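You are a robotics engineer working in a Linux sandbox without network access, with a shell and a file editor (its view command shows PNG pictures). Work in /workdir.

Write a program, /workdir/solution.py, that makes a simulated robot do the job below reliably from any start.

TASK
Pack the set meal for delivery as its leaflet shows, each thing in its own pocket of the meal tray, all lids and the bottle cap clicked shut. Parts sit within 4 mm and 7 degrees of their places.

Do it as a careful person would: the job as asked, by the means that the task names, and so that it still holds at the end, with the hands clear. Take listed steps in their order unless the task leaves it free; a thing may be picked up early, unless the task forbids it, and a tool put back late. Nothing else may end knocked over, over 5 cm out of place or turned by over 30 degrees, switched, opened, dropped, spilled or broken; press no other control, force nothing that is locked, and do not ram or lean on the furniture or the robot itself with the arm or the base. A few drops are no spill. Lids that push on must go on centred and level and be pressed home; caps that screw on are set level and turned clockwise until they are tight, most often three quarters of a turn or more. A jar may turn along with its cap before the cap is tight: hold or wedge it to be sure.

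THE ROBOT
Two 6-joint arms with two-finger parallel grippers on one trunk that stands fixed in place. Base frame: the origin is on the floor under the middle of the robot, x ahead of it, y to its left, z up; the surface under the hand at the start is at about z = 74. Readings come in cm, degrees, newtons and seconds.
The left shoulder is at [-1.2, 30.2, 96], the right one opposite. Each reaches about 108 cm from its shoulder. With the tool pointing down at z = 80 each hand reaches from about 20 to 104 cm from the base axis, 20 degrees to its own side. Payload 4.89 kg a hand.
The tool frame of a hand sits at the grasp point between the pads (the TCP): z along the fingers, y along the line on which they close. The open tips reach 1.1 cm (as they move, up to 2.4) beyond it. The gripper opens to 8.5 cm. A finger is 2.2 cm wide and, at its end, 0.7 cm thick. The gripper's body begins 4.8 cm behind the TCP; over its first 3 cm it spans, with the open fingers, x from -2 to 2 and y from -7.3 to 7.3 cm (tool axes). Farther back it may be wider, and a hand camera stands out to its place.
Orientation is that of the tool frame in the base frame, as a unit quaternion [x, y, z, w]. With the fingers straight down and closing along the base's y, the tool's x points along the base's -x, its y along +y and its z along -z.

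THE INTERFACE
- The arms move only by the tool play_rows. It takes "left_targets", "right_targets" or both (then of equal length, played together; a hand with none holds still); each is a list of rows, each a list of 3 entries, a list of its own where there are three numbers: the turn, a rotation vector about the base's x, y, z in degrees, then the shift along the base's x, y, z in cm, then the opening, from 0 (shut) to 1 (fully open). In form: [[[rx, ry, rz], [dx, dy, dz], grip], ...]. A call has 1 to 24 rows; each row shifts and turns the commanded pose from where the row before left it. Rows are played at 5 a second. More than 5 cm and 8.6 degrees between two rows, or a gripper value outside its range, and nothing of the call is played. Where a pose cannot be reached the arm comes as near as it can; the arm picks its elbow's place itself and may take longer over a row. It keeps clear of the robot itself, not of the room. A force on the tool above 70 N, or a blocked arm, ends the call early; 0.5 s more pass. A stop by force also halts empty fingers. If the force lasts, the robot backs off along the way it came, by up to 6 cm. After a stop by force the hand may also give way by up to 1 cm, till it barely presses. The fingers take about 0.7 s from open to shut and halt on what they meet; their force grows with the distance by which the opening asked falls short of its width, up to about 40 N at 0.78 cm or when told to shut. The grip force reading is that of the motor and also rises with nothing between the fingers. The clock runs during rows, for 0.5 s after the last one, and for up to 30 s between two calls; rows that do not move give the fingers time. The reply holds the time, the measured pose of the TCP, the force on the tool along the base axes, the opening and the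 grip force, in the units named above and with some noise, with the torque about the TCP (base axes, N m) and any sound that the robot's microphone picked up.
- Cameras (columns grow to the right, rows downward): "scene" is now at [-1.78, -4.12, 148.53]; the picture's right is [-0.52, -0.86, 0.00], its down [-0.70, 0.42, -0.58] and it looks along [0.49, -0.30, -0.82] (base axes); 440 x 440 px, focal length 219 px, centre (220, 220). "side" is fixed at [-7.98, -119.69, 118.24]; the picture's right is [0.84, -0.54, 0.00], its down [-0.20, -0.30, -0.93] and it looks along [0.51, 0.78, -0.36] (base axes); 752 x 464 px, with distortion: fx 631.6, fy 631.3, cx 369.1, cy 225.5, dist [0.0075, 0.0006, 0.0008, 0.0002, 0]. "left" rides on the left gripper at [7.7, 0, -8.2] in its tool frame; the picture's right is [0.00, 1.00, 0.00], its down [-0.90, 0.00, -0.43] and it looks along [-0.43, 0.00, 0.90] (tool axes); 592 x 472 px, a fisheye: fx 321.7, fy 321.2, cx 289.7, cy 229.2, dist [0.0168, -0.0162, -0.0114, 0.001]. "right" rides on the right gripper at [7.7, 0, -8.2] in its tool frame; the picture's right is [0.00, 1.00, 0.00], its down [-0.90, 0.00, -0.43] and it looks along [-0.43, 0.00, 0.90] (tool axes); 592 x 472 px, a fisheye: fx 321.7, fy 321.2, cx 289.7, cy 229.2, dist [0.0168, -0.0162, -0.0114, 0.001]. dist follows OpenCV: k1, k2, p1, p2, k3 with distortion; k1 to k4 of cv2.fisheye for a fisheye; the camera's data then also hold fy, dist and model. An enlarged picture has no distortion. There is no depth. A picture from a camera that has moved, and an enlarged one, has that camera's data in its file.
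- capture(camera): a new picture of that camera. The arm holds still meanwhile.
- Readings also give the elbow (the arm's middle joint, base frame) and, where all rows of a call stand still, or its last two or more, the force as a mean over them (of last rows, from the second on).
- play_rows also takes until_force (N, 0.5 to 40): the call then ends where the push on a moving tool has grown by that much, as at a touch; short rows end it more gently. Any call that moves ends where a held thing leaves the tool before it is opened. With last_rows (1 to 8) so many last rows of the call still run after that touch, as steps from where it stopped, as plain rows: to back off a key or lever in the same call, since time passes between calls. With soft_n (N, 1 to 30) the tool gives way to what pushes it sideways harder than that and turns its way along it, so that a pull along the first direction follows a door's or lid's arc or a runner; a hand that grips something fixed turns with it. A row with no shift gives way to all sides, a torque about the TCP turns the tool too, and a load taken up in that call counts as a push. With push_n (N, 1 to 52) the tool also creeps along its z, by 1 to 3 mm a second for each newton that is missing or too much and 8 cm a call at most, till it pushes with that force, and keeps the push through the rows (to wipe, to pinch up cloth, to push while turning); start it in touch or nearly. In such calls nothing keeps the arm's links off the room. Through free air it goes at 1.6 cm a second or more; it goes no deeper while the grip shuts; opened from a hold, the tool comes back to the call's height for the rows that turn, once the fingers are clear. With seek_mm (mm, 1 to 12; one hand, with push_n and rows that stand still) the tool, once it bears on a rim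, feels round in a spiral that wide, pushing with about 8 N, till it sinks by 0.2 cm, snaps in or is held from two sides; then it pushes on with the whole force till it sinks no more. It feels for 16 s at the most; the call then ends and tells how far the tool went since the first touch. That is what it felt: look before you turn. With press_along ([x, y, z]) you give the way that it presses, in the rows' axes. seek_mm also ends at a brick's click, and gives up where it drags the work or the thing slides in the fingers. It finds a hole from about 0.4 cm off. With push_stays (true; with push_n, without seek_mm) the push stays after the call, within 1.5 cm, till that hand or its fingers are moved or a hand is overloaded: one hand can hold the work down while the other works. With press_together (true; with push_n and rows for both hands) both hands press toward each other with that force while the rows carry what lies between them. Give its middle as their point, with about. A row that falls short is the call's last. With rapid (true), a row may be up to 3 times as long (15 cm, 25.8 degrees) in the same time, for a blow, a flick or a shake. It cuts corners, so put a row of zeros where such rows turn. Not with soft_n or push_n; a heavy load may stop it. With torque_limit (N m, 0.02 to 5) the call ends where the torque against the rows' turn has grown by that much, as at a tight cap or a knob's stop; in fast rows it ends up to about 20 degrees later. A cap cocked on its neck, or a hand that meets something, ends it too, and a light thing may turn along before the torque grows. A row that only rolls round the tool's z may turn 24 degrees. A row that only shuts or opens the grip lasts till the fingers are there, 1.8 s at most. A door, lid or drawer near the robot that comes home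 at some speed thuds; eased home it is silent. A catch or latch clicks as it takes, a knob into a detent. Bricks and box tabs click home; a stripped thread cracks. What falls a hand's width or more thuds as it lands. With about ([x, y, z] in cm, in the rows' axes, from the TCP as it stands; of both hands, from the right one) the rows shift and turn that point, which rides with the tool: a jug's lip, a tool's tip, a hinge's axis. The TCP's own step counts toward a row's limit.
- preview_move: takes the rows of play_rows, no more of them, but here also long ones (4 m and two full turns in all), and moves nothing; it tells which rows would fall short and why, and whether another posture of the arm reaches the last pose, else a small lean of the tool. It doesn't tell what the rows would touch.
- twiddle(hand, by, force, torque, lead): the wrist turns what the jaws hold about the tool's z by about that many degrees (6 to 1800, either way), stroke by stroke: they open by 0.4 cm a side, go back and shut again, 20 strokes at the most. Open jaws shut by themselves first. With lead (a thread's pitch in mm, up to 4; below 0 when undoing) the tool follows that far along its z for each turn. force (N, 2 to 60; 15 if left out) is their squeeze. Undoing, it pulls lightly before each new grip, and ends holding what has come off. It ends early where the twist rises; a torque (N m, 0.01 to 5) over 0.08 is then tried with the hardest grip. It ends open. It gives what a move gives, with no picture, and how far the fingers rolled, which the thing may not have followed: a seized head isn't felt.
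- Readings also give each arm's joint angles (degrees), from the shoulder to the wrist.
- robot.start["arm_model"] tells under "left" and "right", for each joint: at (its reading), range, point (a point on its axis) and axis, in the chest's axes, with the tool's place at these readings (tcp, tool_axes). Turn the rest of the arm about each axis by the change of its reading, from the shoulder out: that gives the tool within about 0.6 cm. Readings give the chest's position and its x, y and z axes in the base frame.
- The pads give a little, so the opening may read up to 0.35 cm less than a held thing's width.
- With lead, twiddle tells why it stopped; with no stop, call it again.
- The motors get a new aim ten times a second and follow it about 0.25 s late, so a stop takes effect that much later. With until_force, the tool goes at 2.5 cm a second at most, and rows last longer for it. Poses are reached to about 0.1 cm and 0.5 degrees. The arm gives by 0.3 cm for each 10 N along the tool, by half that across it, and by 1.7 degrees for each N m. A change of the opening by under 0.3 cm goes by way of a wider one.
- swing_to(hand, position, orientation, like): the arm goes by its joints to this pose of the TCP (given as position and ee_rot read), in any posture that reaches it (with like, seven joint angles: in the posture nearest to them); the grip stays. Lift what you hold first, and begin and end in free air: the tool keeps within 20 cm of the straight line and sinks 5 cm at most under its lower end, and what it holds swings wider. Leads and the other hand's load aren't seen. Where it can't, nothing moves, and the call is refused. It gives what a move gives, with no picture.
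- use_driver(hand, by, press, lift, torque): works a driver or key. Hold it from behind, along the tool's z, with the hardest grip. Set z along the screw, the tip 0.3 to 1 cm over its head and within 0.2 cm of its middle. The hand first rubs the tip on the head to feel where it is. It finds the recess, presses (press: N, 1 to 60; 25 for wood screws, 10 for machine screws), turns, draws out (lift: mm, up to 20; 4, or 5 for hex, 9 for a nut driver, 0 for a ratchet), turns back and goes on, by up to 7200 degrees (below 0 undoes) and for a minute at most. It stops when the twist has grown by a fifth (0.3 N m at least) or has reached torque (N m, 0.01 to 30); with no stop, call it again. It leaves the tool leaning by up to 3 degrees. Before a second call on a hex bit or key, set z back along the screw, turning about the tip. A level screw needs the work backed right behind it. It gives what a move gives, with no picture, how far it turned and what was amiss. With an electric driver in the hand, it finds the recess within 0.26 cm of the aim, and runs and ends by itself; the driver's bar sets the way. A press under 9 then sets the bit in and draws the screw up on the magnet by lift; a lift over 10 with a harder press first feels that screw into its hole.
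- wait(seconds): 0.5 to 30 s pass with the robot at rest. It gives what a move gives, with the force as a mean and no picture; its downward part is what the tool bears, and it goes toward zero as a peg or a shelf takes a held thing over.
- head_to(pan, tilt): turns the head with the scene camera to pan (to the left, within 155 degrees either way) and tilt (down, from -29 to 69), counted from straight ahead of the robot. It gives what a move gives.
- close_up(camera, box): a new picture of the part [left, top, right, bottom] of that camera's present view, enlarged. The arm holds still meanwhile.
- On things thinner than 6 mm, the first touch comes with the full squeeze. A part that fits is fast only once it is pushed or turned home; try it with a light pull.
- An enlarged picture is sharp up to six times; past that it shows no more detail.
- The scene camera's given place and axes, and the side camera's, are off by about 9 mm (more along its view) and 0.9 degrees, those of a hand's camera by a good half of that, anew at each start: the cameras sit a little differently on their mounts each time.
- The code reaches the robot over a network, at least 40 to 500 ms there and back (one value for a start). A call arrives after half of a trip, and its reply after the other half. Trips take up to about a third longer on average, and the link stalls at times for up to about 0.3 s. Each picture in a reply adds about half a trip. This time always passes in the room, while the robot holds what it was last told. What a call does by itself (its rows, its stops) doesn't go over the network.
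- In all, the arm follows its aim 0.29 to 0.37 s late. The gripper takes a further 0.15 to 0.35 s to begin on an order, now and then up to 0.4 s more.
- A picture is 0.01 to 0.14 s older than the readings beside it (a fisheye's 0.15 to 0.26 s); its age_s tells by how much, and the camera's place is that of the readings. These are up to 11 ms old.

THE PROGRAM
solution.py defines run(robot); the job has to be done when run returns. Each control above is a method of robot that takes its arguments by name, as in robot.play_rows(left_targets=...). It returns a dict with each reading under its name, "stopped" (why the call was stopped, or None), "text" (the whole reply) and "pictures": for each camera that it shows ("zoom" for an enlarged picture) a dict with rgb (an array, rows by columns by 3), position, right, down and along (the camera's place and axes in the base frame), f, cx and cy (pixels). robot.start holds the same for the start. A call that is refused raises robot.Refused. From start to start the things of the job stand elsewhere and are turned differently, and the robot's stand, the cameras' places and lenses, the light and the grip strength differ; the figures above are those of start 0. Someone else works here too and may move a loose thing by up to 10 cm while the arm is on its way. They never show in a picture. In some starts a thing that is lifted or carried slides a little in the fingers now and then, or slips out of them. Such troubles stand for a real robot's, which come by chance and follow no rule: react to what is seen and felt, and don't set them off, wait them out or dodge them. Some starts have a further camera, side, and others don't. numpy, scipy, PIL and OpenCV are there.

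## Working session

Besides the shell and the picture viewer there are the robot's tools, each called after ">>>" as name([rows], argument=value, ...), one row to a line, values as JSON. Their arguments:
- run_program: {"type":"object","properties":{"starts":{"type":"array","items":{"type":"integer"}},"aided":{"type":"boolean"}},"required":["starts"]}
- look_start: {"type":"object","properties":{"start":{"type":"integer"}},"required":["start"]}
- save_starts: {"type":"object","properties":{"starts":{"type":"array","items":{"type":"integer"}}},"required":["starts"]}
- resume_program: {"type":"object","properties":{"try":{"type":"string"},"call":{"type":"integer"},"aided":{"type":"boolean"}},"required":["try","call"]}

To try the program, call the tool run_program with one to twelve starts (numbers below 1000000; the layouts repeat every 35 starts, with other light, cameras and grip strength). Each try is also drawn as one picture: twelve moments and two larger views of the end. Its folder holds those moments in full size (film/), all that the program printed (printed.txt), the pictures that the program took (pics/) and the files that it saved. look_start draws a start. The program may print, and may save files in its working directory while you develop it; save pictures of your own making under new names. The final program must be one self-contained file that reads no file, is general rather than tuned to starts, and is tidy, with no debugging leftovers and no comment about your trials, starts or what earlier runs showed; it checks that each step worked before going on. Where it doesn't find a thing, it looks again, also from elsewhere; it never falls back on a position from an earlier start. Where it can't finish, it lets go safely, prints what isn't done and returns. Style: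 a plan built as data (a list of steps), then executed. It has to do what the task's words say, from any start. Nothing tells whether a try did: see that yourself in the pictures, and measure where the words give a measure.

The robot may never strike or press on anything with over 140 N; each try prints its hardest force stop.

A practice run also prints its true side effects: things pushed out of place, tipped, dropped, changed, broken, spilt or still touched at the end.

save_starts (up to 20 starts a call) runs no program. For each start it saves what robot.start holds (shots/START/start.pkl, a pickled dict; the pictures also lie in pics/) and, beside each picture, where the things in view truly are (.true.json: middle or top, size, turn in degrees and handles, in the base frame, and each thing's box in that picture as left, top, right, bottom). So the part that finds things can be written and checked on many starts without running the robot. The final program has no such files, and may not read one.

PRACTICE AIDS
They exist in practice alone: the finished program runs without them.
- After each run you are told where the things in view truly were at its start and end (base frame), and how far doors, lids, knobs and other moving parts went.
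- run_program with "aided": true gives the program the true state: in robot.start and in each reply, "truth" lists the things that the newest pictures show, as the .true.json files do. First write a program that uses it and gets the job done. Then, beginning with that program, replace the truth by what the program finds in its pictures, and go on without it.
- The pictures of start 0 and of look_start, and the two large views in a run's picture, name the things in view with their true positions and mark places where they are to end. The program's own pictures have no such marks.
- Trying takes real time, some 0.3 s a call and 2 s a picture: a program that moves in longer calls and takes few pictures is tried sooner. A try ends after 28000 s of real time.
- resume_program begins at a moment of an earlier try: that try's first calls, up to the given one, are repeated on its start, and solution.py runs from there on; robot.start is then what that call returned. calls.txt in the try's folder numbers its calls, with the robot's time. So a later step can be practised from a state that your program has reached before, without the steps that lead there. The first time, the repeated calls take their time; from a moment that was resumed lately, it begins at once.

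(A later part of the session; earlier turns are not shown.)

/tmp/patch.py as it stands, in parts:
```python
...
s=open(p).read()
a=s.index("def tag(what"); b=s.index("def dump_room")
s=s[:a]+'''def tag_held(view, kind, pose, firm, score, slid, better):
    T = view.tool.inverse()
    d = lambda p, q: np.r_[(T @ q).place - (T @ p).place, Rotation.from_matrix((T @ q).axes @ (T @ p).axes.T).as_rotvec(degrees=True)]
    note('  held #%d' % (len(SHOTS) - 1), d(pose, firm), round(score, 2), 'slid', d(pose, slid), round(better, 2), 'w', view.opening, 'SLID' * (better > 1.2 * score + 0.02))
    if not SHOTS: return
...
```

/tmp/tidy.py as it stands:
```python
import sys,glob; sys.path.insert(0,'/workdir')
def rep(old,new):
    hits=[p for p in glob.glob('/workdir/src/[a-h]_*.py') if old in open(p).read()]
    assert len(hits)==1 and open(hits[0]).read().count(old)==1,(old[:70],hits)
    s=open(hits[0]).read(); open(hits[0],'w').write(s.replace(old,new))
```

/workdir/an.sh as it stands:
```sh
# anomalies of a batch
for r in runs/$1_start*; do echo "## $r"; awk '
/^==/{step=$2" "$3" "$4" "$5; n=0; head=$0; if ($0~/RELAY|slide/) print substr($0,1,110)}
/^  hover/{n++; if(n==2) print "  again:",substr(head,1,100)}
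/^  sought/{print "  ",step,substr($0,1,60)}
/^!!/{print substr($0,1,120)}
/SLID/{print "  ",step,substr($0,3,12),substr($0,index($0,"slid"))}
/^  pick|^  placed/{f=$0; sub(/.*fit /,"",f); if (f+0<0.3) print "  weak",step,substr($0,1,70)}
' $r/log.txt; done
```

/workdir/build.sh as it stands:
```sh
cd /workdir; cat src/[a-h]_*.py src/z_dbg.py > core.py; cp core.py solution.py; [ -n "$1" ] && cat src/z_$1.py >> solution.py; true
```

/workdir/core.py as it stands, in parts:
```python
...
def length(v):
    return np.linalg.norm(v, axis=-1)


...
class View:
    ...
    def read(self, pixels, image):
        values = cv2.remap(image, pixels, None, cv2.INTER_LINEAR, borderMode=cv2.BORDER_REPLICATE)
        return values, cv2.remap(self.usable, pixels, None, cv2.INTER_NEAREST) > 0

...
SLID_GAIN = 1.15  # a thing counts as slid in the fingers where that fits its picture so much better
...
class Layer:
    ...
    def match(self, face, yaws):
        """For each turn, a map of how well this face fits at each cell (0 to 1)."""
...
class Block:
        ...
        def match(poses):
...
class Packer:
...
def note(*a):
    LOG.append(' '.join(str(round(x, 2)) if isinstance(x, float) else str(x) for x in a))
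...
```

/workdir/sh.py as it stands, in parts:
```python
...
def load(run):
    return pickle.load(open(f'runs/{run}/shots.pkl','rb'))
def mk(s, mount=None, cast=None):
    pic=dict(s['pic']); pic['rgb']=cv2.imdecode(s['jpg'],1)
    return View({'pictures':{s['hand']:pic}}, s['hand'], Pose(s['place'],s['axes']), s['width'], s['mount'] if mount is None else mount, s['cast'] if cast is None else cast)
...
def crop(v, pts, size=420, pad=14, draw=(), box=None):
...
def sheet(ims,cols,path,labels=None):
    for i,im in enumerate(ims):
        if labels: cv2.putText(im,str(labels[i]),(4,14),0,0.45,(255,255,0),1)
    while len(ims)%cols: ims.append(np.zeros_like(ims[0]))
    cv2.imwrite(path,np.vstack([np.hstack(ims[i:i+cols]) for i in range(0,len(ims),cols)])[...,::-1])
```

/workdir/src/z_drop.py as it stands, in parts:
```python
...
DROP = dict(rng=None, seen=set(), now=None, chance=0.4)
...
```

```bash
cd /workdir && sh an.sh 028; for s in 58 59; do echo; grep -A22 "^== cutlery" runs/028_start$s/log.txt | cut -c1-170 | head -24; done; echo; grep -A16 "^== kimchi" runs/028_start21/log.txt | cut -c1-170; echo; grep -B6 -A3 "not gripped" runs/028_start59/log.txt | cut -c1-170
```

```text
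## runs/028_start21
   kimchi into its pocket held #16 [-0 slid [ 0.28  0.01 -0.33 -0.   -0.33 -0.  ] 0.28 w 5.03 SLID
!! the kimchi may not be in its place
!! the cup lid slipped out of the fingers [ 49.2  -28.22  80.17] 0.01
!! the cup lid slipped out of the fingers
   cup lid onto beans held #51 [ 0 slid [ 0.05 -0.06 -0.07 -0.   -0.22 -0.  ] 0.44 w 5.67 SLID
   yoghurt into its pocket held #72 [ 0 slid [ 0.1  -0.01 -0.05  0.    0.05  0.  ] 0.66 w 3.77 SLID
## runs/028_start22
   cup lid onto kimchi held #36 [-0 slid [-0.04 -0.09 -0.04 -0.    0.   -0.  ] 0.49 w 5.69 SLID
   rice into its pocket held #51 [ 0 slid [ 0.17 -0.16 -0.07  0.    0.09  0.14] 0.61 w 5.23 SLID
   omelette into its pocket held #54 [ 0 slid [ 0.17 -0.15 -0.06 -0.    0.07  0.21] 0.71 w 5.19 SLID
  again: == tub lid onto rice  right lean 0 turn -180 [0.   0.   2.06] cost 0.88 t 565.4
  weak tub lid onto omelette   placed #64 [ 65.22 -13.77] [0.73 0.7 ] -0.12 fit 0.23 
   seaweed into its pocket held #75 [-0 slid [-0.01 -0.04 -0.07 -0.   -0.03  0.37] 0.53 w 2.22 SLID
   seaweed into its pocket   sought [ 0.29 -0.01  0.05] yaw 1.31 F [-0.85 -0.15  7.55] 
## runs/028_start56
   cup lid onto kimchi held #30 [-0 slid [-0.11 -0.14 -0.05 -0.   -0.32 -0.  ] 0.54 w 5.63 SLID
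   cup lid onto radish held #33 [-0 slid [-0.14 -0.13 -0.05  0.   -0.45  0.  ] 0.57 w 5.73 SLID
   seaweed into its pocket   sought [-0.13 -0.06 -0.01] yaw 0.53 F [-0.48 -0.18  7.92] 
## runs/028_start57
!! the omelette slipped out of the fingers [ 87.88 -36.29  81.29] 0.02
!! the omelette slipped out of the fingers
  again: == tub lid onto rice  right lean 0 turn -180 [0.   0.   2.06] cost 0.88 t 599.7
!! the tub lid slipped out of the fingers [ 72.47 -21.07  83.03] 0.0
!! the tub lid slipped out of the fingers
   seaweed into its pocket held #86 [-0 slid [-0.19 -0.15  0.1   0.   -0.09 -0.41] 0.75 w 2.2 SLID
== cutlery into its pocket RELAY right lean 15 turn 12 [0.36 0.08 3.89] cost 4.86 t 859.9
   cutlery into its pocket held #93 [ 0 slid [ 0.07 -0.01  0.22  0.09 -0.22 -0.31] 0.7 w 2.42 SLID
## runs/028_start58
   cup lid onto kimchi   sought [-0.1   0.18  0.01] yaw 0.20 F [0.21 0.27 7.52] T [
   cup lid onto radish   sought [ 0.02 -0.01 -0.04] yaw 0.25 F [-0.98  0.7   6.38] 
   cup lid onto beans held #46 [-0 slid [-0.01 -0.01 -0.07  0.    0.03 -0.  ] 0.51 w 5.7 SLID
   cup lid onto carrot held #49 [-0 slid [-0.05  0.   -0.07 -0.   -0.22  0.  ] 0.56 w 5.67 SLID
   omelette into its pocket held #55 [-0 slid [-0.   -0.06 -0.07  0.    0.    0.  ] 0.66 w 5.22 SLID
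  again: == tub lid onto omelette  right lean 8 turn 0 [0.13 0.   2.2 ] cost 2.05 t 547.5
!! the soy was not standing where it had been
   cutlery into its pocket held #84 [ 0 slid [-0.02  0.01 -0.65 -0.13  1.33  0.21] 0.69 w 2.4 SLID
!! the cutlery cannot be put in place as it is held [56.94 -9.44 82.46] 2.4
!! the cutlery cannot be put in place as it is held
## runs/028_start59
== tub lid onto omelette RELAY right lean 40 turn 24 [-0.67  0.2   2.32] cost 8.10 t 595.8
!! the tub lid was not gripped
== tub lid onto omelette RELAY right lean 48 turn 12 [-1.82  0.13  2.25] cost 8.20 t 635.2
   yoghurt into its pocket held #71 [-0 slid [ 0.01  0.04 -0.03 -0.    0.26 -0.  ] 0.77 w 3.79 SLID
   cutlery into its pocket held #83 [-0 slid [-0.29 -0.03 -0.78 -0.05  1.58  0.12] 0.65 w 2.42 SLID
!! the cutlery cannot be put in place as it is held [ 59.4  -22.21  82.57] 2.42
!! the cutlery cannot be put in place as it is held

== cutlery into its pocket  right lean 30 turn 0 [ 0.6  -0.    3.91] cost 4.66 t 790.4
  pick #83 [100.72  -8.55] [-0.1   0.12] -0.56 fit 0.7 | truth [0.08 0.05] -0.4 tilt 0 z 74.0
  gripped 2.4 2.4 [ 0.04  0.03 -0.09] [0.04 0.11 0.02]
  held #84 [ 0.1  -0.07  0.06 -0.02 -0.    0.03] 0.54 slid [-0.02  0.01 -0.65 -0.13  1.33  0.21] 0.69 w 2.4 SLID
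      truth held [0.02 0.02 0.06] tilt 0
  tray [ 0.06 -0.03] 0.03 0.87 63
!! the cutlery cannot be put in place as it is held [56.94 -9.44 82.46] 2.4
  set down at [44.4 -0.1] 120.0
  set down [-0.18  0.1   0.6 ] yaw -0.43 F [-0.6 -1.3  1.6] T [-0.17, -0.05, 0.01] clicks 8
!! the cutlery cannot be put in place as it is held
  fallen #89 cutlery about [44.05  0.1 ] [(0.83, 0.71, [44.3, -0.3, 75.0], 1), (0.76, 0.71, [44.3, -0.3, 75.0], 1)] None
      truth [([44.4, -0.4, 75.1], 0, 120.0)]
== cutlery into its pocket  left lean 0 turn -180 [0.   0.   3.68] cost 1.86 t 852.0
  pick #90 [44.33 -0.35] [ 0.07 -0.02] -0.03 fit 0.53 | truth [ 0.07 -0.05] 0.1 tilt 0 z 74.0
  gripped 2.39 2.4 [-0.16 -0.12  0.09] [0.03 0.04 0.07]
  held #91 [-0.06  0.03  0.   -0.   -0.   -0.11] 0.6 slid [-0.01  0.04 -0.04 -0.    0.1  -0.13] 0.62 w 2.39 
      truth held [-0.05  0.07 -0.03] tilt 0
  tray [-0.02  0.01] 0.01 0.88 77
  hover [-0.01  0.02  1.59] yaw -0.14 F [ 0.  -0.3 -0.3] T [0.0, -0.02, 0.0] clicks 8
  lowered [-0.01  0.04  0.04] yaw -0.14 F [ 0.3  0.4 -0.4] T [-0.02, 0.03, 0.0] clicks 8
  placed #92 [59.01 -6.47] [-0.06  0.06] -0.05 fit 0.7 | truth [ 0.09 -0.03] 0.1 tilt 0 z 74.4
real 1089 s cpu 57 s, 93 pictures, 352 calls

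== cutlery into its pocket  right lean 22 turn 0 [0.5  0.   3.92] cost 4.13 t 878.6
  pick #82 [ 99.57 -25.26] [-0.06  0.08] 0.61 fit 0.68 | truth [0.03 0.16] 0.4 tilt 0 z 74.0
  gripped 2.42 2.4 [ 0.14 -0.04  0.04] [-0.01 -0.11  0.03]
  held #83 [-0.18 -0.1  -0.07  0.01 -0.   -0.04] 0.52 slid [-0.29 -0.03 -0.78 -0.05  1.58  0.12] 0.65 w 2.42 SLID
      truth held [-0.04  0.04 -0.04] tilt 0
  tray [0.03 0.01] -0.06 1.0 75
!! the cutlery cannot be put in place as it is held [ 59.4  -22.21  82.57] 2.42
  set down at [51.2 -4. ] 60.0
  set down [0.01 0.01 0.63] yaw -0.19 F [-0.1  0.9  1. ] T [0.0, -0.01, -0.03] clicks 8
!! the cutlery cannot be put in place as it is held
  fallen #88 cutlery about [51.07 -4.17] [(0.84, 0.72, [51.0, -4.6, 75.1], 1), (0.66, 0.72, [51.0, -4.6, 75.1], 1)] None
      truth [([50.9, -4.4, 75.1], 0, -120.0)]
== cutlery into its pocket  right lean 0 turn -180 [0.   0.   3.68] cost 1.97 t 939.1
  pick #89 [50.96 -4.6 ] [-0.01 -0.01] -0.03 fit 0.71 | truth [-0.06  0.2 ] -0.0 tilt 0 z 74.0
  gripped 2.41 2.4 [ 0.09 -0.02  0.04] [-0.07 -0.06  0.06]
  held #90 [-0.18 -0.07  0.   -0.    0.   -0.04] 0.51 slid [-0.21 -0.06 -0.17 -0.    1.14  0.19] 0.58 w 2.41 
      truth held [-0.08  0.01  0.02] tilt 0
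  tray [-0.01  0.02] -0.06 0.93 90
  hover [-0.01 -0.03  1.53] yaw -0.26 F [-0.7 -0.7 -0.3] T [0.0, 0.01, 0.01] clicks 8
  lowered [0.12 0.03 0.02] yaw -0.26 F [0.8 0.7 0.9] T [-0.05, 0.0, 0.02] clicks 8
  placed #91 [ 61.61 -18.99] [ 0.1  -0.01] -0.26 fit 0.7 | truth [-0.01  0.09] 0.4 tilt 0 z 74.4
real 1172 s cpu 61 s, 92 pictures, 337 calls

== kimchi into its pocket  right lean 0 turn 20 [0.   0.   3.87] cost 0.46 t 80.3
  pick #15 [ 40.59 -13.68] [-0.14 -0.21] 0.0 fit 0.67 | truth [ 0.11 -0.02]  tilt 0 z 74.0
  gripped 5.07 5.1 [-0.02  0.1   0.37] [ 0.04 -0.01  0.02]
  held #16 [-0.1   0.12 -0.    0.    0.    0.  ] 0.22 slid [ 0.28  0.01 -0.33 -0.   -0.33 -0.  ] 0.28 w 5.03 SLID
      truth held [-0.04  0.13 -0.11] tilt 4
  tray [0.03 0.02] 0.01 1.0 205
  hover [ 0.03 -0.03  1.53] yaw -0.01 F [0.5 0.1 0. ] T [-0.02, 0.0, 0.01] clicks 0
  lowered [ 0.06 -0.02  0.36] yaw -0.01 F [0.3 0.1 1.1] T [-0.03, -0.03, 0.02] clicks 0
  pressed [ 0.07 -0.01  0.34] yaw -0.01 F [1.2 0.  0.9] T [-0.06, 0.01, 0.0] clicks 0
  placed #17 [ 57.19 -49.98] [ 0.2  -0.12] 0.0 fit 0.71 | truth [ 0.11 -0.02]  tilt 0 z 74.4
!! the kimchi may not be in its place
  fallen #22 kimchi about [ 56.98 -49.86] [(0.74, 0.52, [57.1, -50.0, 76.3], 2), (0.73, 0.48, [57.1, -50.1, 76.1], 3)] ('lying', np.float64(0.53), [68.0, -52.7, 78.8], 12
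      truth [([57.3, -50.0, 76.3], 0, -131.0)]
== radish into its pocket  right lean 0 turn 10 [0.   0.   3.87] cost 0.35 t 157.3
  pick #23 [ 32.34 -21.61] [-0.14 -0.14] 0.0 fit 0.62 | truth [0.06 0.01]  tilt 0 z 74.0
  gripped 5.08 5.1 [ 0.15 -0.05 -0.02] [-0.02  0.13  0.05]
  held #24 [ 0.01 -0.02 -0.    0.    0.    0.  ] 0.5 slid [ 0.02 -0.02 -0.01 -0.    0.04  0.  ] 0.5 w 5.08 

     > 591.9 stopped in row 7 (right hand): touch ['heard: snap']
  lowered [ 0.04  0.01 -0.01] yaw 0.33 F [-0.8  0.2  0.1] T [-0.01, -0.02, 0.01] clicks 6
  placed #58 [64.93 -6.14] [0.15 0.03] -0.07 fit 0.34 
== tub lid onto omelette RELAY right lean 40 turn 24 [-0.67  0.2   2.32] cost 8.10 t 595.8
  pick #59 [105.78 -19.67] [0.16 0.42] -2.68 fit 0.32 
  gripped 6.43 5.88 [-0.13  0.28  2.01] [ 0.16  0.03 -0.15]
!! the tub lid was not gripped
spotted [('cutlery', [99.6, -25.3], 0.95), ('cap', [70.1, -38.1], 0.87), ('soy', [29.9, 2.7], 0.85), ('roll', [78.9, -40.1], 0.83), ('yoghurt', [62.6, 10.7], 0.82), ('sea
== tub lid onto omelette RELAY right lean 48 turn 12 [-1.82  0.13  2.25] cost 8.20 t 635.2
  pick #63 [105.76 -19.99] [-0.27 -0.08] -1.16 fit 0.32 
```

```bash
cd /workdir && cat > t_slz.py <<'EOF'
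import re,glob,numpy as np,collections
np.set_printoptions(precision=2,suppress=True,linewidth=170)
V=lambda s:np.array(s.split(),float)
rows=[]
for f in sorted(glob.glob('runs/02[0-9]_*/log.txt')):
    L=open(f).read().split('\n'); first=False; kind=''
    for i,l in enumerate(L):
        m=re.match(r'== (.*?) (into|onto).* lean (\S+)',l)
        if m: kind=m[1]; lean=m[3]
        if l.startswith('  gripped'): first=True
        if l.startswith('  hover'): first=False
        m=re.match(r'  held #(\d+) \[(.*?)\] (\S+) slid \[(.*?)\] (\S+) w (\S+) ?(SLID)?',l)
        if m:
            t=re.match(r' +truth held \[(.*?)\] tilt (\S+)',L[i+1])
            rows.append((f[5:-8],m[1],kind,lean,first,V(m[2]),float(m[3]),V(m[4]),float(m[5]),bool(m[7]),V(t[1]) if t else None,t and t[2]))
print(len(rows))
print('true slides'); 
for r in rows:
    if r[10] is not None and (np.abs(r[10]).max()>0.35 or int(r[11])>2): print(*r[:5],r[7][[0,2,4]],r[6],r[8],r[9],'truth',r[10],r[11])
print('false/unknown slides')
for r in rows:
    if r[9] and np.abs(r[7][[0,2]]).max()>0.3 and (r[10] is None or np.abs(r[10]).max()<=0.35): print(*r[:5],r[7][[0,2,4]],r[6],r[8],'truth',r[10],r[11])
EOF
python t_slz.py
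```

```text
752
true slides
022_start106 65 omelette 0 True [ 0.11 -0.37  1.78] 0.14 0.39 True truth [ 0.    0.03 -0.71] 1
022_start110 93 cup lid 0 True [-0.05 -0.01 -0.03] 0.45 0.45 False truth [-3.05  2.78  3.75] 53
022_start114 222 seaweed 0 False [-0.24 -1.04 -0.26] 0.4 0.56 True truth [ 0.2  -0.04 -2.08] 11
022_start114 223 seaweed 0 False [-0.71 -0.48 -0.  ] 0.47 0.62 True truth [ 0.39  0.02 -1.  ] 11
022_start114 231 seaweed 0 False [-0.44 -0.05  0.85] 0.41 0.49 False truth [ 0.01  0.06 -0.15] 14
022_start116 22 kimchi 0 True [-0.07 -0.12  0.  ] 0.24 0.35 True truth [-0.01 -0.09 -0.16] 4
022_start116 142 omelette 0 False [ 0.29 -0.71 -0.15] 0.16 0.28 True truth [-0.72  0.07 -1.36] 36
022_start116 143 omelette 0 False [-0.2  -0.14 -1.94] 0.27 0.33 True truth [-1.06  0.41 -0.69] 35
022_start116 196 roll 0 True [-0.03  0.6  -0.68] 0.18 0.52 True truth [-0.03 -0.2   0.51] 0
022_start116 212 seaweed 0 False [-0.11 -0.33  0.06] 0.29 0.77 True truth [-0.08 -0.24 -0.42] 1
022_start117 239 roll 0 True [-0.21  0.04  0.21] 0.53 0.56 False truth [-0.   -0.03 -0.01] 180
023_start140 107 seaweed 0 True [-0.06 -0.26 -0.11] 0.12 0.53 True truth [ 0.07  0.03 -0.33] 91
023_start143 75 seaweed 0 True [0.09 0.02 0.13] 0.73 0.72 False truth [-0.13 -0.05  0.05] 180
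023_start146 113 seaweed 0 True [-0.11 -0.03 -0.23] 0.62 0.63 False truth [-0.05 -0.01 -0.03] 180
024_start180 24 radish 0 True [-0.01 -0.18  0.22] 0.21 0.38 True truth [ 0.03  0.15 -0.14] 3
024_start180 51 rice 0 True [-0.04 -0.47 -0.89] 0.33 0.72 True truth [ 0.07 -0.02 -0.41] 0
024_start180 83 seaweed 0 False [-0.04  0.42 -1.81] 0.12 0.58 True truth [-0.09  0.24  0.45] 0
024_start185 79 seaweed 0 True [ 0.06 -0.53 -0.05] 0.02 0.69 True truth [-1.39  0.01  0.96] 0
024_start185 80 seaweed 0 False [-0.37 -0.45 -0.03] 0.11 0.64 True truth [-1.35 -0.09  0.05] 4
024_start185 98 seaweed 0 False [0.02 0.56 0.14] 0.18 0.58 True truth [-0.04  0.14  0.56] 0
024_start187 68 roll 0 True [-0.18  0.54 -0.35] 0.2 0.47 True truth [-0.05 -0.02  0.57] 1
024_start191 24 radish 0 True [ 1.67  1.14 -0.32] 0.09 0.66 True truth [1.55 0.04 1.13] 0
024_start194 48 cup lid 0 True [-0.03 -0.38 -0.1 ] 0.29 0.55 True truth [-0.01 -0.15 -0.4 ] 0
024_start194 67 yoghurt 0 True [-0.15  1.1   0.61] 0.11 0.76 True truth [-0.07 -0.23  1.  ] 0
024_start194 80 cutlery 22 True [-0.13  0.15 -4.24] 0.13 0.55 True truth [-0.13 -0.04  0.14] 4
025_start177 54 omelette 0 True [ 0.02 -0.56 -0.46] 0.15 0.77 True truth [ 0.12 -0.03 -0.59] 1
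025_start190 23 kimchi 0 False [0.01 0.99 0.  ] 0.13 0.67 True truth [ 0.11 -0.15  1.03] 0
028_start21 16 kimchi 0 True [ 0.28 -0.33 -0.33] 0.22 0.28 True truth [-0.04  0.13 -0.11] 4
false/unknown slides
020_start78 60 tub lid 8 True [-0.09  0.54 -1.79] 0.25 0.38 truth None None
022_start107 153 cap 0 True [ 0.38 -0.41 -0.39] 0.22 0.3 truth None None
022_start110 210 soy 0 True [-0.16  0.32  0.59] 0.28 0.54 truth [0.12 0.01 0.14] 0
022_start114 221 seaweed 0 True [-0.39  0.17 -0.07] 0.43 0.55 truth [-0.12 -0.02  0.01] 0
022_start116 193 tub lid 0 True [-0.24  0.34 -2.71] 0.37 0.47 truth None None
025_start190 60 tub lid 8 True [-0.24  0.35  0.28] 0.22 0.39 truth None None
028_start21 16 kimchi 0 True [ 0.28 -0.33 -0.33] 0.22 0.28 truth [-0.04  0.13 -0.11] 4
028_start58 84 cutlery 30 True [-0.02 -0.65  1.33] 0.54 0.69 truth [0.02 0.02 0.06] 0
028_start59 83 cutlery 22 True [-0.29 -0.78  1.58] 0.52 0.65 truth [-0.04  0.04 -0.04] 0
```

```bash
cd /workdir && cat > /tmp/e4.py <<'EOF'
import sys; sys.path.insert(0,'/tmp')
from tidy import rep
rep("""    return (slid, better) if still_held and better > SLID_GAIN * score + 0.02 else (firm, score)
""","""    gain = SLID_GAIN + 0.3 * min(length(slid.place - firm.place), 1.0)
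    return (slid, better) if still_held and better > gain * score + 0.02 else (firm, score)
""")
rep("""fits its picture so much better
""","""fits its picture so much better, or more
""")
EOF
python /tmp/e4.py; grep -n "SLID_GAIN =" src/*.py | awk '{print length($0)}'; cp src/z_drop.py src/z_mix.py; cat >> src/z_mix.py <<'EOF'
CHANCE = {'': 0.08, 'roll': 1.0, 'cutlery': 0.8, 'rice': 0.4, 'omelette': 0.4, 'tub lid': 0.3}
_insert, MISS = Packer.insert, {}
def insert(self, arm, step, goal):
    if step not in MISS: MISS[step] = 4 * (DROP['rng'].random() < 0.12)
    if MISS[step]:
        MISS[step] -= 1; note('  forced miss'); return False
    return _insert(self, arm, step, goal)
Packer.insert = insert
EOF
sh build.sh mix
```

```text
125
```

>>> run_program(starts=[90,91,213,219], aided=true)

```text
start 90: the program ran to its end; ended at 1579 s after 640 calls; force stops 0; side effects: none; picture: runs/029_start90/film.png
truly, at the start (base frame, cm): meal tray middle [67.0, -8.5, 74.8], turned -45.0 degrees; kimchi cup middle [44.1, 7.7, 75.9], turned -154.0 degrees; pickled radish cup middle [38.8, 1.1, 75.9], turned 167.0 degrees; spinach cup middle [49.4, 15.4, 75.9], turned -54.0 degrees; braised bean cup middle [43.9, 20.5, 75.9], turned -144.0 degrees; carrot salad cup middle [52.8, -21.2, 75.9], turned 106.0 degrees; rice tub middle [90.2, -18.9, 75.9], turned -58.0 degrees; rolled omelette tub middle [90.1, -41.5, 75.9], turned -43.0 degrees; foil rice roll middle [72.1, -37.2, 75.9], turned -57.0 degrees; yoghurt drink middle [49.3, 26.0, 77.7], turned 14.0 degrees; soy sauce bottle middle [44.0, -4.3, 76.5], turned -78.0 degrees; seaweed packet middle [82.8, -46.3, 76.2], turned 42.0 degrees; cutlery box middle [99.7, -15.6, 75.1], turned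 135.0 degrees; round lid middle [54.5, 9.2, 74.5], turned -54.0 degrees; round lid middle [62.3, 17.5, 74.5], turned -39.0 degrees; round lid middle [54.3, 20.8, 74.5], turned -45.0 degrees
truly, at the end (base frame, cm): meal tray middle [67.3, -8.6, 74.8], turned -45.0 degrees; kimchi cup middle [66.1, 5.3, 76.3], turned -149.0 degrees; pickled radish cup middle [71.3, 0.2, 76.3], turned 161.0 degrees; spinach cup middle [76.3, -5.0, 76.3], turned -59.0 degrees; braised bean cup middle [81.4, -10.0, 76.3], turned 180.0 degrees; carrot salad cup middle [76.6, -16.0, 76.3], turned 112.0 degrees; rice tub middle [61.9, -1.3, 76.3], turned -45.0 degrees; rolled omelette tub middle [70.0, -9.5, 76.3], turned -45.0 degrees; foil rice roll middle [58.4, -7.2, 76.3], turned -45.0 degrees; yoghurt drink middle [65.9, -15.0, 78.1], turned -21.0 degrees; soy sauce bottle middle [69.2, -18.3, 76.9], turned -123.0 degrees; seaweed packet middle [71.7, -21.7, 76.6], turned 133.0 degrees; cutlery box middle [57.7, -13.8, 75.5], turned -45.0 degrees; round lid middle [81.4, -10.0, 77.9], turned -80.0 degrees; round lid middle [76.6, -16.0, 77.9], turned -65.0 degrees; round lid middle [76.3, -5.0, 77.9], turned -60.0 degrees
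kimchi into its pocket: DROP kimchi
radish into its pocket: the radish was not standing where it had been
beans into its pocket: it would not go home, and is gripped anew
rice into its pocket: it would not go home, and is gripped anew
tub lid onto rice: DROP tub lid
tub lid onto rice: it would not go home, and is gripped anew
tub lid onto omelette: it would not go home, and is gripped anew
roll into its pocket: DROP roll
cutlery into its pocket: DROP cutlery
The meal is packed.
real 1631 s cpu 161 s, 148 pictures, 492 calls troubles 9

start 91: the program ran to its end; ended at 2141 s after 780 calls; force stops 0; side effects: none; picture: runs/029_start91/film.png
truly, at the start (base frame, cm): meal tray middle [45.9, -41.5, 74.8], turned -177.0 degrees; kimchi cup middle [40.7, -13.7, 75.9], turned -90.0 degrees; pickled radish cup middle [32.4, -21.6, 75.9], turned -78.0 degrees; spinach cup middle [76.5, -11.5, 75.9], turned -61.0 degrees; braised bean cup middle [49.6, -11.6, 75.9], turned -117.0 degrees; carrot salad cup middle [32.5, -8.6, 75.9], turned 35.0 degrees; rice tub middle [57.7, -62.1, 75.9], turned -102.0 degrees; rolled omelette tub middle [40.7, -82.5, 75.9], turned 59.0 degrees; foil rice roll middle [32.2, -68.3, 75.9], turned -120.0 degrees; yoghurt drink middle [30.5, 0.4, 77.7], turned -111.0 degrees; soy sauce bottle middle [26.1, -19.4, 76.5], turned 138.0 degrees; seaweed packet middle [31.4, -80.6, 76.2], turned 0.0 degrees; cutlery box middle [67.7, -77.5, 75.1], turned 143.0 degrees; round lid middle [45.5, -21.1, 74.5], turned -1.0 degrees; round lid middle [53.9, -21.5, 74.5], turned -86.0 degrees; round lid middle [62.0, -11.5, 74.5], turned -109.0 degrees
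truly, at the end (base frame, cm): meal tray middle [45.9, -41.8, 74.8], turned -177.0 degrees; kimchi cup middle [57.1, -50.2, 76.3], turned -136.0 degrees; pickled radish cup middle [50.0, -50.6, 76.3], turned -115.0 degrees; spinach cup middle [42.8, -50.9, 76.3], turned -168.0 degrees; braised bean cup middle [35.4, -51.4, 76.3], turned 176.0 degrees; carrot salad cup middle [34.4, -43.9, 76.3], turned -41.0 degrees; rice tub middle [55.0, -42.8, 76.3], turned 3.0 degrees; rolled omelette tub middle [43.3, -43.4, 76.3], turned -177.0 degrees; foil rice roll middle [52.7, -36.0, 76.3], turned 3.0 degrees; yoghurt drink middle [42.1, -36.5, 78.1], turned -168.0 degrees; soy sauce bottle middle [37.4, -36.8, 76.9], turned -151.0 degrees; seaweed packet middle [33.2, -36.5, 76.6], turned -178.0 degrees; cutlery box middle [48.3, -31.2, 75.5], turned -177.0 degrees; round lid middle [57.1, -50.2, 77.9], turned -38.0 degrees; round lid middle [42.8, -50.9, 77.9], turned -132.0 degrees; round lid middle [34.4, -43.9, 77.9], turned -155.0 degrees
radish into its pocket: it would not go home, and is gripped anew
beans into its pocket: DROP beans
cup lid onto carrot: it would not go home, and is gripped anew
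rice into its pocket: it would not go home, and is gripped anew
omelette into its pocket: it would not go home, and is gripped anew
tub lid onto rice: DROP tub lid
tub lid onto rice: the fallen tub lid was not gripped
roll into its pocket: DROP roll
soy into its pocket: DROP soy
cap onto soy: DROP cap
cap onto soy: the cap has fallen where it cannot be gripped
cap onto soy: the cap has fallen where it cannot be gripped
cap onto soy: the cap has fallen where it cannot be gripped
cap onto soy: the cap has fallen where it cannot be gripped
cap onto soy: the cap has fallen where it cannot be gripped
cap onto soy: the cap has fallen where it cannot be gripped
cap onto soy: the cap has fallen where it cannot be gripped
cap onto soy: the fallen cap was not gripped
cap onto soy: the cap has fallen where it cannot be gripped
cutlery into its pocket: DROP cutlery
cap onto soy: the cap is out of reach
Not done: cap onto soy
real 2214 s cpu 409 s, 235 pictures, 545 calls troubles 25

start 213: the program ran to its end; ended at 1542 s after 626 calls; force stops 0; side effects: none; picture: runs/029_start213/film.png
truly, at the start (base frame, cm): meal tray middle [48.9, -49.3, 74.8], turned -90.0 degrees; kimchi cup middle [64.7, -8.8, 75.9], turned 168.0 degrees; pickled radish cup middle [29.3, -35.5, 75.9], turned 129.0 degrees; spinach cup middle [38.5, -18.0, 75.9], turned 150.0 degrees; braised bean cup middle [38.4, -27.9, 75.9], turned -168.0 degrees; carrot salad cup middle [31.2, -26.1, 75.9], turned 0.0 degrees; rice tub middle [52.6, -71.8, 75.9], turned -79.0 degrees; rolled omelette tub middle [42.7, -85.3, 75.9], turned 87.0 degrees; foil rice roll middle [28.5, -66.5, 75.9], turned -75.0 degrees; yoghurt drink middle [39.5, -7.8, 77.7], turned -155.0 degrees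; soy sauce bottle middle [28.2, -47.5, 76.5], turned 162.0 degrees; seaweed packet middle [33.4, -80.9, 76.2], turned 86.0 degrees; cutlery box middle [75.8, -78.0, 75.1], turned 30.0 degrees; round lid middle [47.4, -28.8, 74.5], turned -73.0 degrees; round lid middle [61.8, -28.2, 74.5], turned -103.0 degrees; round lid middle [61.6, -18.6, 74.5], turned 114.0 degrees
truly, at the end (base frame, cm): meal tray middle [48.9, -49.3, 74.8], turned -90.0 degrees; kimchi cup middle [58.0, -38.5, 76.3], turned 138.0 degrees; pickled radish cup middle [57.9, -45.7, 76.3], turned 123.0 degrees; spinach cup middle [57.8, -53.0, 76.3], turned 100.0 degrees; braised bean cup middle [57.9, -60.3, 76.3], turned 162.0 degrees; carrot salad cup middle [50.2, -61.0, 76.3], turned -51.0 degrees; rice tub middle [50.3, -40.2, 76.3], turned -90.0 degrees; rolled omelette tub middle [50.3, -51.9, 76.3], turned 90.0 degrees; foil rice roll middle [43.6, -42.2, 76.3], turned -90.0 degrees; yoghurt drink middle [43.5, -52.9, 78.1], turned 134.0 degrees; soy sauce bottle middle [43.5, -57.5, 76.9], turned 143.0 degrees; seaweed packet middle [42.9, -61.7, 76.6], turned 90.0 degrees; cutlery box middle [38.5, -46.2, 75.5], turned -91.0 degrees; round lid middle [57.9, -45.7, 77.9], turned -94.0 degrees; round lid middle [57.9, -60.3, 77.9], turned -133.0 degrees; round lid middle [50.2, -61.0, 77.9], turned 62.0 degrees
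omelette into its pocket: DROP omelette
roll into its pocket: DROP roll
cap onto soy: the cap slipped out of the fingers
cutlery into its pocket: DROP cutlery
The meal is packed.
real 1594 s cpu 184 s, 155 pictures, 471 calls troubles 8

start 219: the program ran to its end; ended at 1147 s after 518 calls; force stops 0; side effects: none; picture: runs/029_start219/film.png
truly, at the start (base frame, cm): meal tray middle [75.3, -5.3, 74.8], turned -2.0 degrees; kimchi cup middle [65.7, 26.3, 75.9], turned -90.0 degrees; pickled radish cup middle [62.1, 17.7, 75.9], turned -163.0 degrees; spinach cup middle [53.1, 7.1, 75.9], turned -84.0 degrees; braised bean cup middle [78.1, 30.1, 75.9], turned -98.0 degrees; carrot salad cup middle [55.6, 27.3, 75.9], turned -167.0 degrees; rice tub middle [66.8, -25.6, 75.9], turned -93.0 degrees; rolled omelette tub middle [66.4, -39.7, 75.9], turned -71.0 degrees; foil rice roll middle [53.8, -24.1, 75.9], turned 88.0 degrees; yoghurt drink middle [100.0, 24.5, 77.7], turned -21.0 degrees; soy sauce bottle middle [55.3, 38.1, 76.5], turned -139.0 degrees; seaweed packet middle [57.5, -44.5, 76.2], turned -51.0 degrees; cutlery box middle [89.3, -39.8, 75.1], turned 20.0 degrees; round lid middle [73.2, 17.1, 74.5], turned 148.0 degrees; round lid middle [84.5, 16.8, 74.5], turned 40.0 degrees; round lid middle [86.4, 30.9, 74.5], turned -107.0 degrees
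truly, at the end (base frame, cm): meal tray middle [75.2, -5.2, 74.8], turned -2.0 degrees; kimchi cup middle [64.9, 4.1, 76.3], turned -112.0 degrees; pickled radish cup middle [72.0, 3.9, 76.3], turned -175.0 degrees; spinach cup middle [79.1, 3.5, 76.3], turned -86.0 degrees; braised bean cup middle [86.5, 3.3, 76.3], turned -120.0 degrees; carrot salad cup middle [86.9, -4.4, 76.3], turned 161.0 degrees; rice tub middle [66.3, -3.6, 76.3], turned 178.0 degrees; rolled omelette tub middle [77.8, -4.0, 76.3], turned -2.0 degrees; foil rice roll middle [67.7, -10.3, 76.3], turned -2.0 degrees; yoghurt drink middle [78.6, -10.9, 78.1], turned -53.0 degrees; soy sauce bottle middle [83.2, -11.0, 76.9], turned 179.0 degrees; seaweed packet middle [87.4, -11.7, 76.6], turned -2.0 degrees; cutlery box middle [71.8, -15.5, 75.5], turned -2.0 degrees; round lid middle [79.1, 3.5, 77.9], turned 136.0 degrees; round lid middle [86.9, -4.4, 77.9], turned 28.0 degrees; round lid middle [86.5, 3.3, 77.9], turned -129.0 degrees
omelette into its pocket: DROP omelette
roll into its pocket: DROP roll
roll into its pocket: it would not go home, and is gripped anew
soy into its pocket: it would not go home, and is gripped anew
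cutlery into its pocket: DROP cutlery
The meal is packed.
real 1171 s cpu 101 s, 128 pictures, 390 calls troubles 6
```

```bash
cd /workdir && grep -A60 "^== cap" runs/029_start91/log.txt | grep -v "^spotted" | cut -c1-200 | head -50; grep -A14 "DROP tub lid" runs/029_start91/log.txt | cut -c1-180 | head -30
```

```text
== cap onto soy  right lean 0 turn -80 [0.  0.  2.6] cost 0.51 t 1399.9
  pick #148 [ 26.77 -88.48] [-0.06  0.06] 0.0 fit 0.65 
  gripped 1.82 1.75 [-0.2   0.24 -0.15] [ 0.02 -0.05  0.05]
!! DROP cap [ 37.26 -36.7   84.94] 3.8
!! DROP cap
  fallen #153 cap about [ 35.91 -43.64] [(0.64, 0.31, [35.1, -39.7, 76.5], 4), (0.53, 0.26, [36.3, -48.5, 76.4], 86)] ('lying', np.float64(0.59), [43.4, -40.0, 77.0], 120)
  fallen #158 cap about [ 35.15 -39.76] [(0.4, 0.39, [35.0, -39.7, 76.4], 16), (0.62, 0.24, [35.9, -48.2, 76.9], 89)] ('lying', np.float64(0.61), [47.9, -29.7, 77.1], 121)
!! the cap has fallen where it cannot be gripped
  fallen #163 cap about [ 35.02 -39.48] [(0.38, 0.33, [35.1, -39.9, 76.5], 17), (0.6, 0.14, [42.9, -39.8, 77.9], 89)] ('lying', np.float64(0.62), [44.5, -40.3, 76.8], 120)
!! the cap has fallen where it cannot be gripped
  fallen #168 cap about [ 35.01 -40.06] [(0.35, 0.39, [35.0, -39.6, 76.4], 19), (0.55, 0.17, [46.6, -30.1, 75.1], 82)] ('lying', np.float64(0.61), [45.9, -29.6, 75.3], 60)
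!! the cap has fallen where it cannot be gripped
  fallen #173 cap about [ 35.04 -39.41] [(0.58, 0.28, [46.8, -30.1, 75.2], 95), (0.43, 0.36, [35.0, -39.7, 76.4], 15)] ('lying', np.float64(0.62), [44.7, -40.2, 76.9], 61)
!! the cap has fallen where it cannot be gripped
  fallen #178 cap about [ 46.35 -30.58] [(0.46, 0.28, [34.8, -39.5, 76.7], 11), (0.57, 0.15, [52.1, -38.3, 75.3], 83)] ('lying', np.float64(0.63), [52.2, -38.8, 75.8], 120)
!! the cap has fallen where it cannot be gripped
  fallen #183 cap about [ 34.72 -39.38] [(0.47, 0.37, [35.1, -39.7, 76.5], 14), (0.56, 0.15, [46.9, -29.5, 75.2], 97)] ('lying', np.float64(0.61), [44.7, -40.1, 76.8], 59)
!! the cap has fallen where it cannot be gripped
  fallen #188 cap about [ 35.15 -39.55] [(0.45, 0.38, [35.1, -39.7, 76.4], 14), (0.4, 0.21, [45.3, -40.2, 76.3], 76)] ('lying', np.float64(0.61), [48.1, -29.4, 75.2], 120)
!! the cap has fallen where it cannot be gripped
  fallen #193 cap about [ 35.07 -39.53] [(0.6, 0.24, [48.7, -30.1, 75.5], 89), (0.39, 0.35, [35.0, -39.9, 76.5], 17)] ('lying', np.float64(0.63), [44.5, -40.2, 76.6], 120)
  rescue right [ 48.75 -30.11  77.83] yaw 43 lean 0 roll 0.00 1.75 3.55 AS IT RESTS
  rescued w 0.03 [-0.03 -0.03  0.15] yaw -0.28 F [-0.13  0.09  0.27] T [0.04, 0.01, 0.04] clicks 7
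!! the fallen cap was not gripped [ 48.72 -30.14  77.98] 0.03
!! the fallen cap was not gripped
  fallen #199 cap about [ 48.68 -30.11] [(0.45, 0.2, [53.6, -39.3, 76.3], 166), (0.59, 0.12, [40.2, -29.6, 75.6], 96)] ('lying', np.float64(0.64), [52.8, -38.7, 76.6], 60)
  strays []
  fallen #211 cap about [ 53.28 -41.33] [(0.5, 0.25, [60.6, -52.9, 75.0], 13), (0.39, 0.25, [60.5, -52.8, 75.2], 18)] ('lying', np.float64(0.61), [40.3, -30.3, 76.0], 60)
!! the cap has fallen where it cannot be gripped
== cutlery into its pocket  right lean 0 turn -180 [0.   0.   3.68] cost 1.95 t 1960.7
  pick #212 [ 67.63 -77.54] [ 0.05 -0.  ] -0.92 fit 0.74 | truth [0.07 0.04] -0.1 tilt 0 z 74.0
  gripped 2.43 2.4 [ 0.18 -0.04 -0.02] [ 0.07 -0.01 -0.01]
!! DROP cutlery [ 51.34 -59.48  84.58] 4.46
!! DROP cutlery
  fallen #217 cutlery about [ 56.09 -64.7 ] [(0.84, 0.76, [56.4, -65.8, 75.1], 0), (0.78, 0.76, [56.4, -65.8, 75.1], 0)] None
      truth [([56.4, -65.7, 75.1], 0, 146.0)]
== cutlery into its pocket  right lean 0 turn 0 [0.   0.   3.68] cost 1.79 t 2027.3
  pick #218 [ 56.38 -65.79] [-0.   -0.03] -0.08 fit 0.74 | truth [0.02 0.09] -0.1 tilt 0 z 74.0
  gripped 2.39 2.4 [-0.04 -0.04  0.42] [0.09 0.03 0.02]
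  held #219 [ 0.04 -0.08  0.    0.    0.   -0.21] 0.65 slid [ 0.04 -0.08  0.    0.    0.24 -0.2 ] 0.65 w 2.39 
      truth held [-0.01  0.02 -0.01] tilt 0
  tray [ 0.11 -0.12] -0.13 0.78 54
  hover [-0.04  0.02  1.56] yaw -0.21 F [ 0.5  0.2 -1. ] T [0.02, 0.01, 0.01] clicks 7
  lowered [-0.05  0.02  0.01] yaw -0.21 F [-0.8  0.1  0.9] T [0.02, 0.02, 0.02] clicks 7
  placed #220 [ 48.27 -31.27] [-0.03  0.03] -0.07 fit 0.77 | truth [0.03 0.07] -0.2 tilt 0 z 74.4
!! the cap is out of reach
real 2214 s cpu 409 s, 235 pictures, 545 calls
!! DROP tub lid [ 54.94 -42.39  82.94] 7.93
!! DROP tub lid
  fallen #89 tub lid about [ 51.61 -48.54] [(0.57, 0.37, [44.6, -43.4, 77.8], 2), (0.5, 0.39, [52.1, -50.6, 78.9], 4)] None
  rescue right [ 44.89 -43.37  79.56] yaw 4 lean 17 roll -0.02 5.88 7.68 
  rescued w 5.26 [-0.1   0.08 -0.01] yaw -0.07 F [0.03 0.37 0.27] T [0.02, 0.0, 0.03] clicks 5
!! the fallen tub lid was not gripped [ 44.79 -43.29  79.55] 5.26
!! the fallen tub lid was not gripped
  fallen #95 tub lid about [ 44.84 -43.38] [(0.59, 0.39, [52.1, -50.8, 78.9], 3), (0.61, 0.3, [54.6, -42.2, 77.9], 4)] None
  rescue right [ 52.1  -50.9   80.41] yaw -27 lean 0 roll 0.05 5.88 7.68 
  rescued w 5.94 [ 0.06 -0.07  0.12] yaw -0.35 F [0.12 0.03 0.21] T [0.03, -0.01, -0.02] clicks 5
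  set down at [ 53.3 -60. ] 0.0
  set down [0.02 0.02 0.07] yaw 0.00 F [ 0.8 -0.1  1.4] T [0.05, 0.06, -0.03] clicks 5
  fallen #102 tub lid about [ 53.3 -60. ] [(0.59, 0.37, [53.3, -60.0, 74.3], 5), (0.38, 0.15, [54.1, -50.5, 78.1], 7)] None
== tub lid onto rice  right lean 0 turn -180 [0.   0.   2.06] cost 0.62 t 937.5
  pick #103 [ 53.27 -60.05] [ 0.   -0.09] 0.12 fit 0.5 
  gripped 5.88 5.88 [-0.16  0.16  0.05] [-0.02  0.05  0.03]
```

```bash
cd /workdir && OPENBLAS_NUM_THREADS=1 python - <<'EOF'
from sh import *
d=load('029_start91'); ims=[]
for i in (159,160,161,162,163,223):
    v=mk(d['shots'][i]); ims.append(crop(v,np.array([35,-39.7,76.4])+np.array([[-4,-4,0],[4,4,0],[4,-4,0],[-4,4,0]]),420))
sheet(ims,3,'/tmp/a.png')
EOF
grep -A12 "^== cutlery" runs/029_start91/log.txt | tail -1; tail -8 runs/029_start91/log.txt | cut -c1-200
```

```text
real 2214 s cpu 409 s, 235 pictures, 545 calls
      truth held [-0.01  0.02 -0.01] tilt 0
  tray [ 0.11 -0.12] -0.13 0.78 54
  hover [-0.04  0.02  1.56] yaw -0.21 F [ 0.5  0.2 -1. ] T [0.02, 0.01, 0.01] clicks 7
  lowered [-0.05  0.02  0.01] yaw -0.21 F [-0.8  0.1  0.9] T [0.02, 0.02, 0.02] clicks 7
  placed #220 [ 48.27 -31.27] [-0.03  0.03] -0.07 fit 0.77 | truth [0.03 0.07] -0.2 tilt 0 z 74.4
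spotted [('cap', [69.4, -55.2], np.float64(0.38))] lacking []
!! the cap is out of reach
real 2214 s cpu 409 s, 235 pictures, 545 calls
```

View /tmp/a.png

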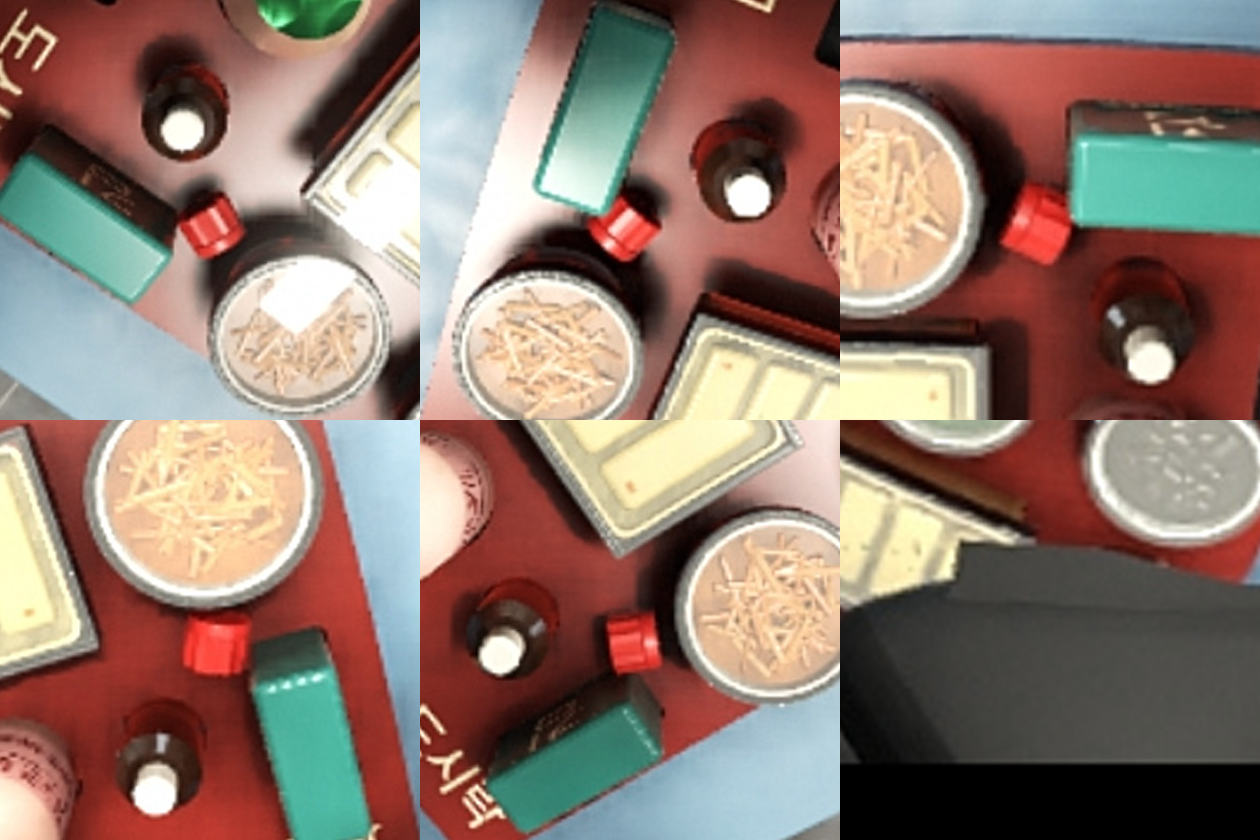

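```bash
cd /workdir && grep -n "SLID_GAIN" src/*.py | head; awk 'length>120{print FILENAME": "FNR": "length}' src/[a-h]_*.py; cat final.sh; cat build.sh
```

```text
src/d_find.py:7:SLID_GAIN = 1.15  # a thing counts as slid in the fingers where that fits its picture so much better, or more
src/d_find.py:292:    gain = SLID_GAIN + 0.3 * min(length(slid.place - firm.place), 1.0)
src/z_dbg.py:22:    note('  held #%d' % (len(SHOTS) - 1), d(pose, firm), round(score, 2), 'slid', d(pose, slid), round(better, 2), 'w', view.opening, 'SLID' * (better > SLID_GAIN * score + 0.02))
src/d_find2.py: 135: 125
src/h_work.py: 142: 154
src/h_work.py: 215: 128
src/h_work.py: 459: 186
src/h_work.py: 506: 203
cd /workdir; cat src/[a-h]_*.py | grep -v '#dbg$' > final.py; cp final.py solution.py
cd /workdir; cat src/[a-h]_*.py src/z_dbg.py > core.py; cp core.py solution.py; [ -n "$1" ] && cat src/z_$1.py >> solution.py; true
```

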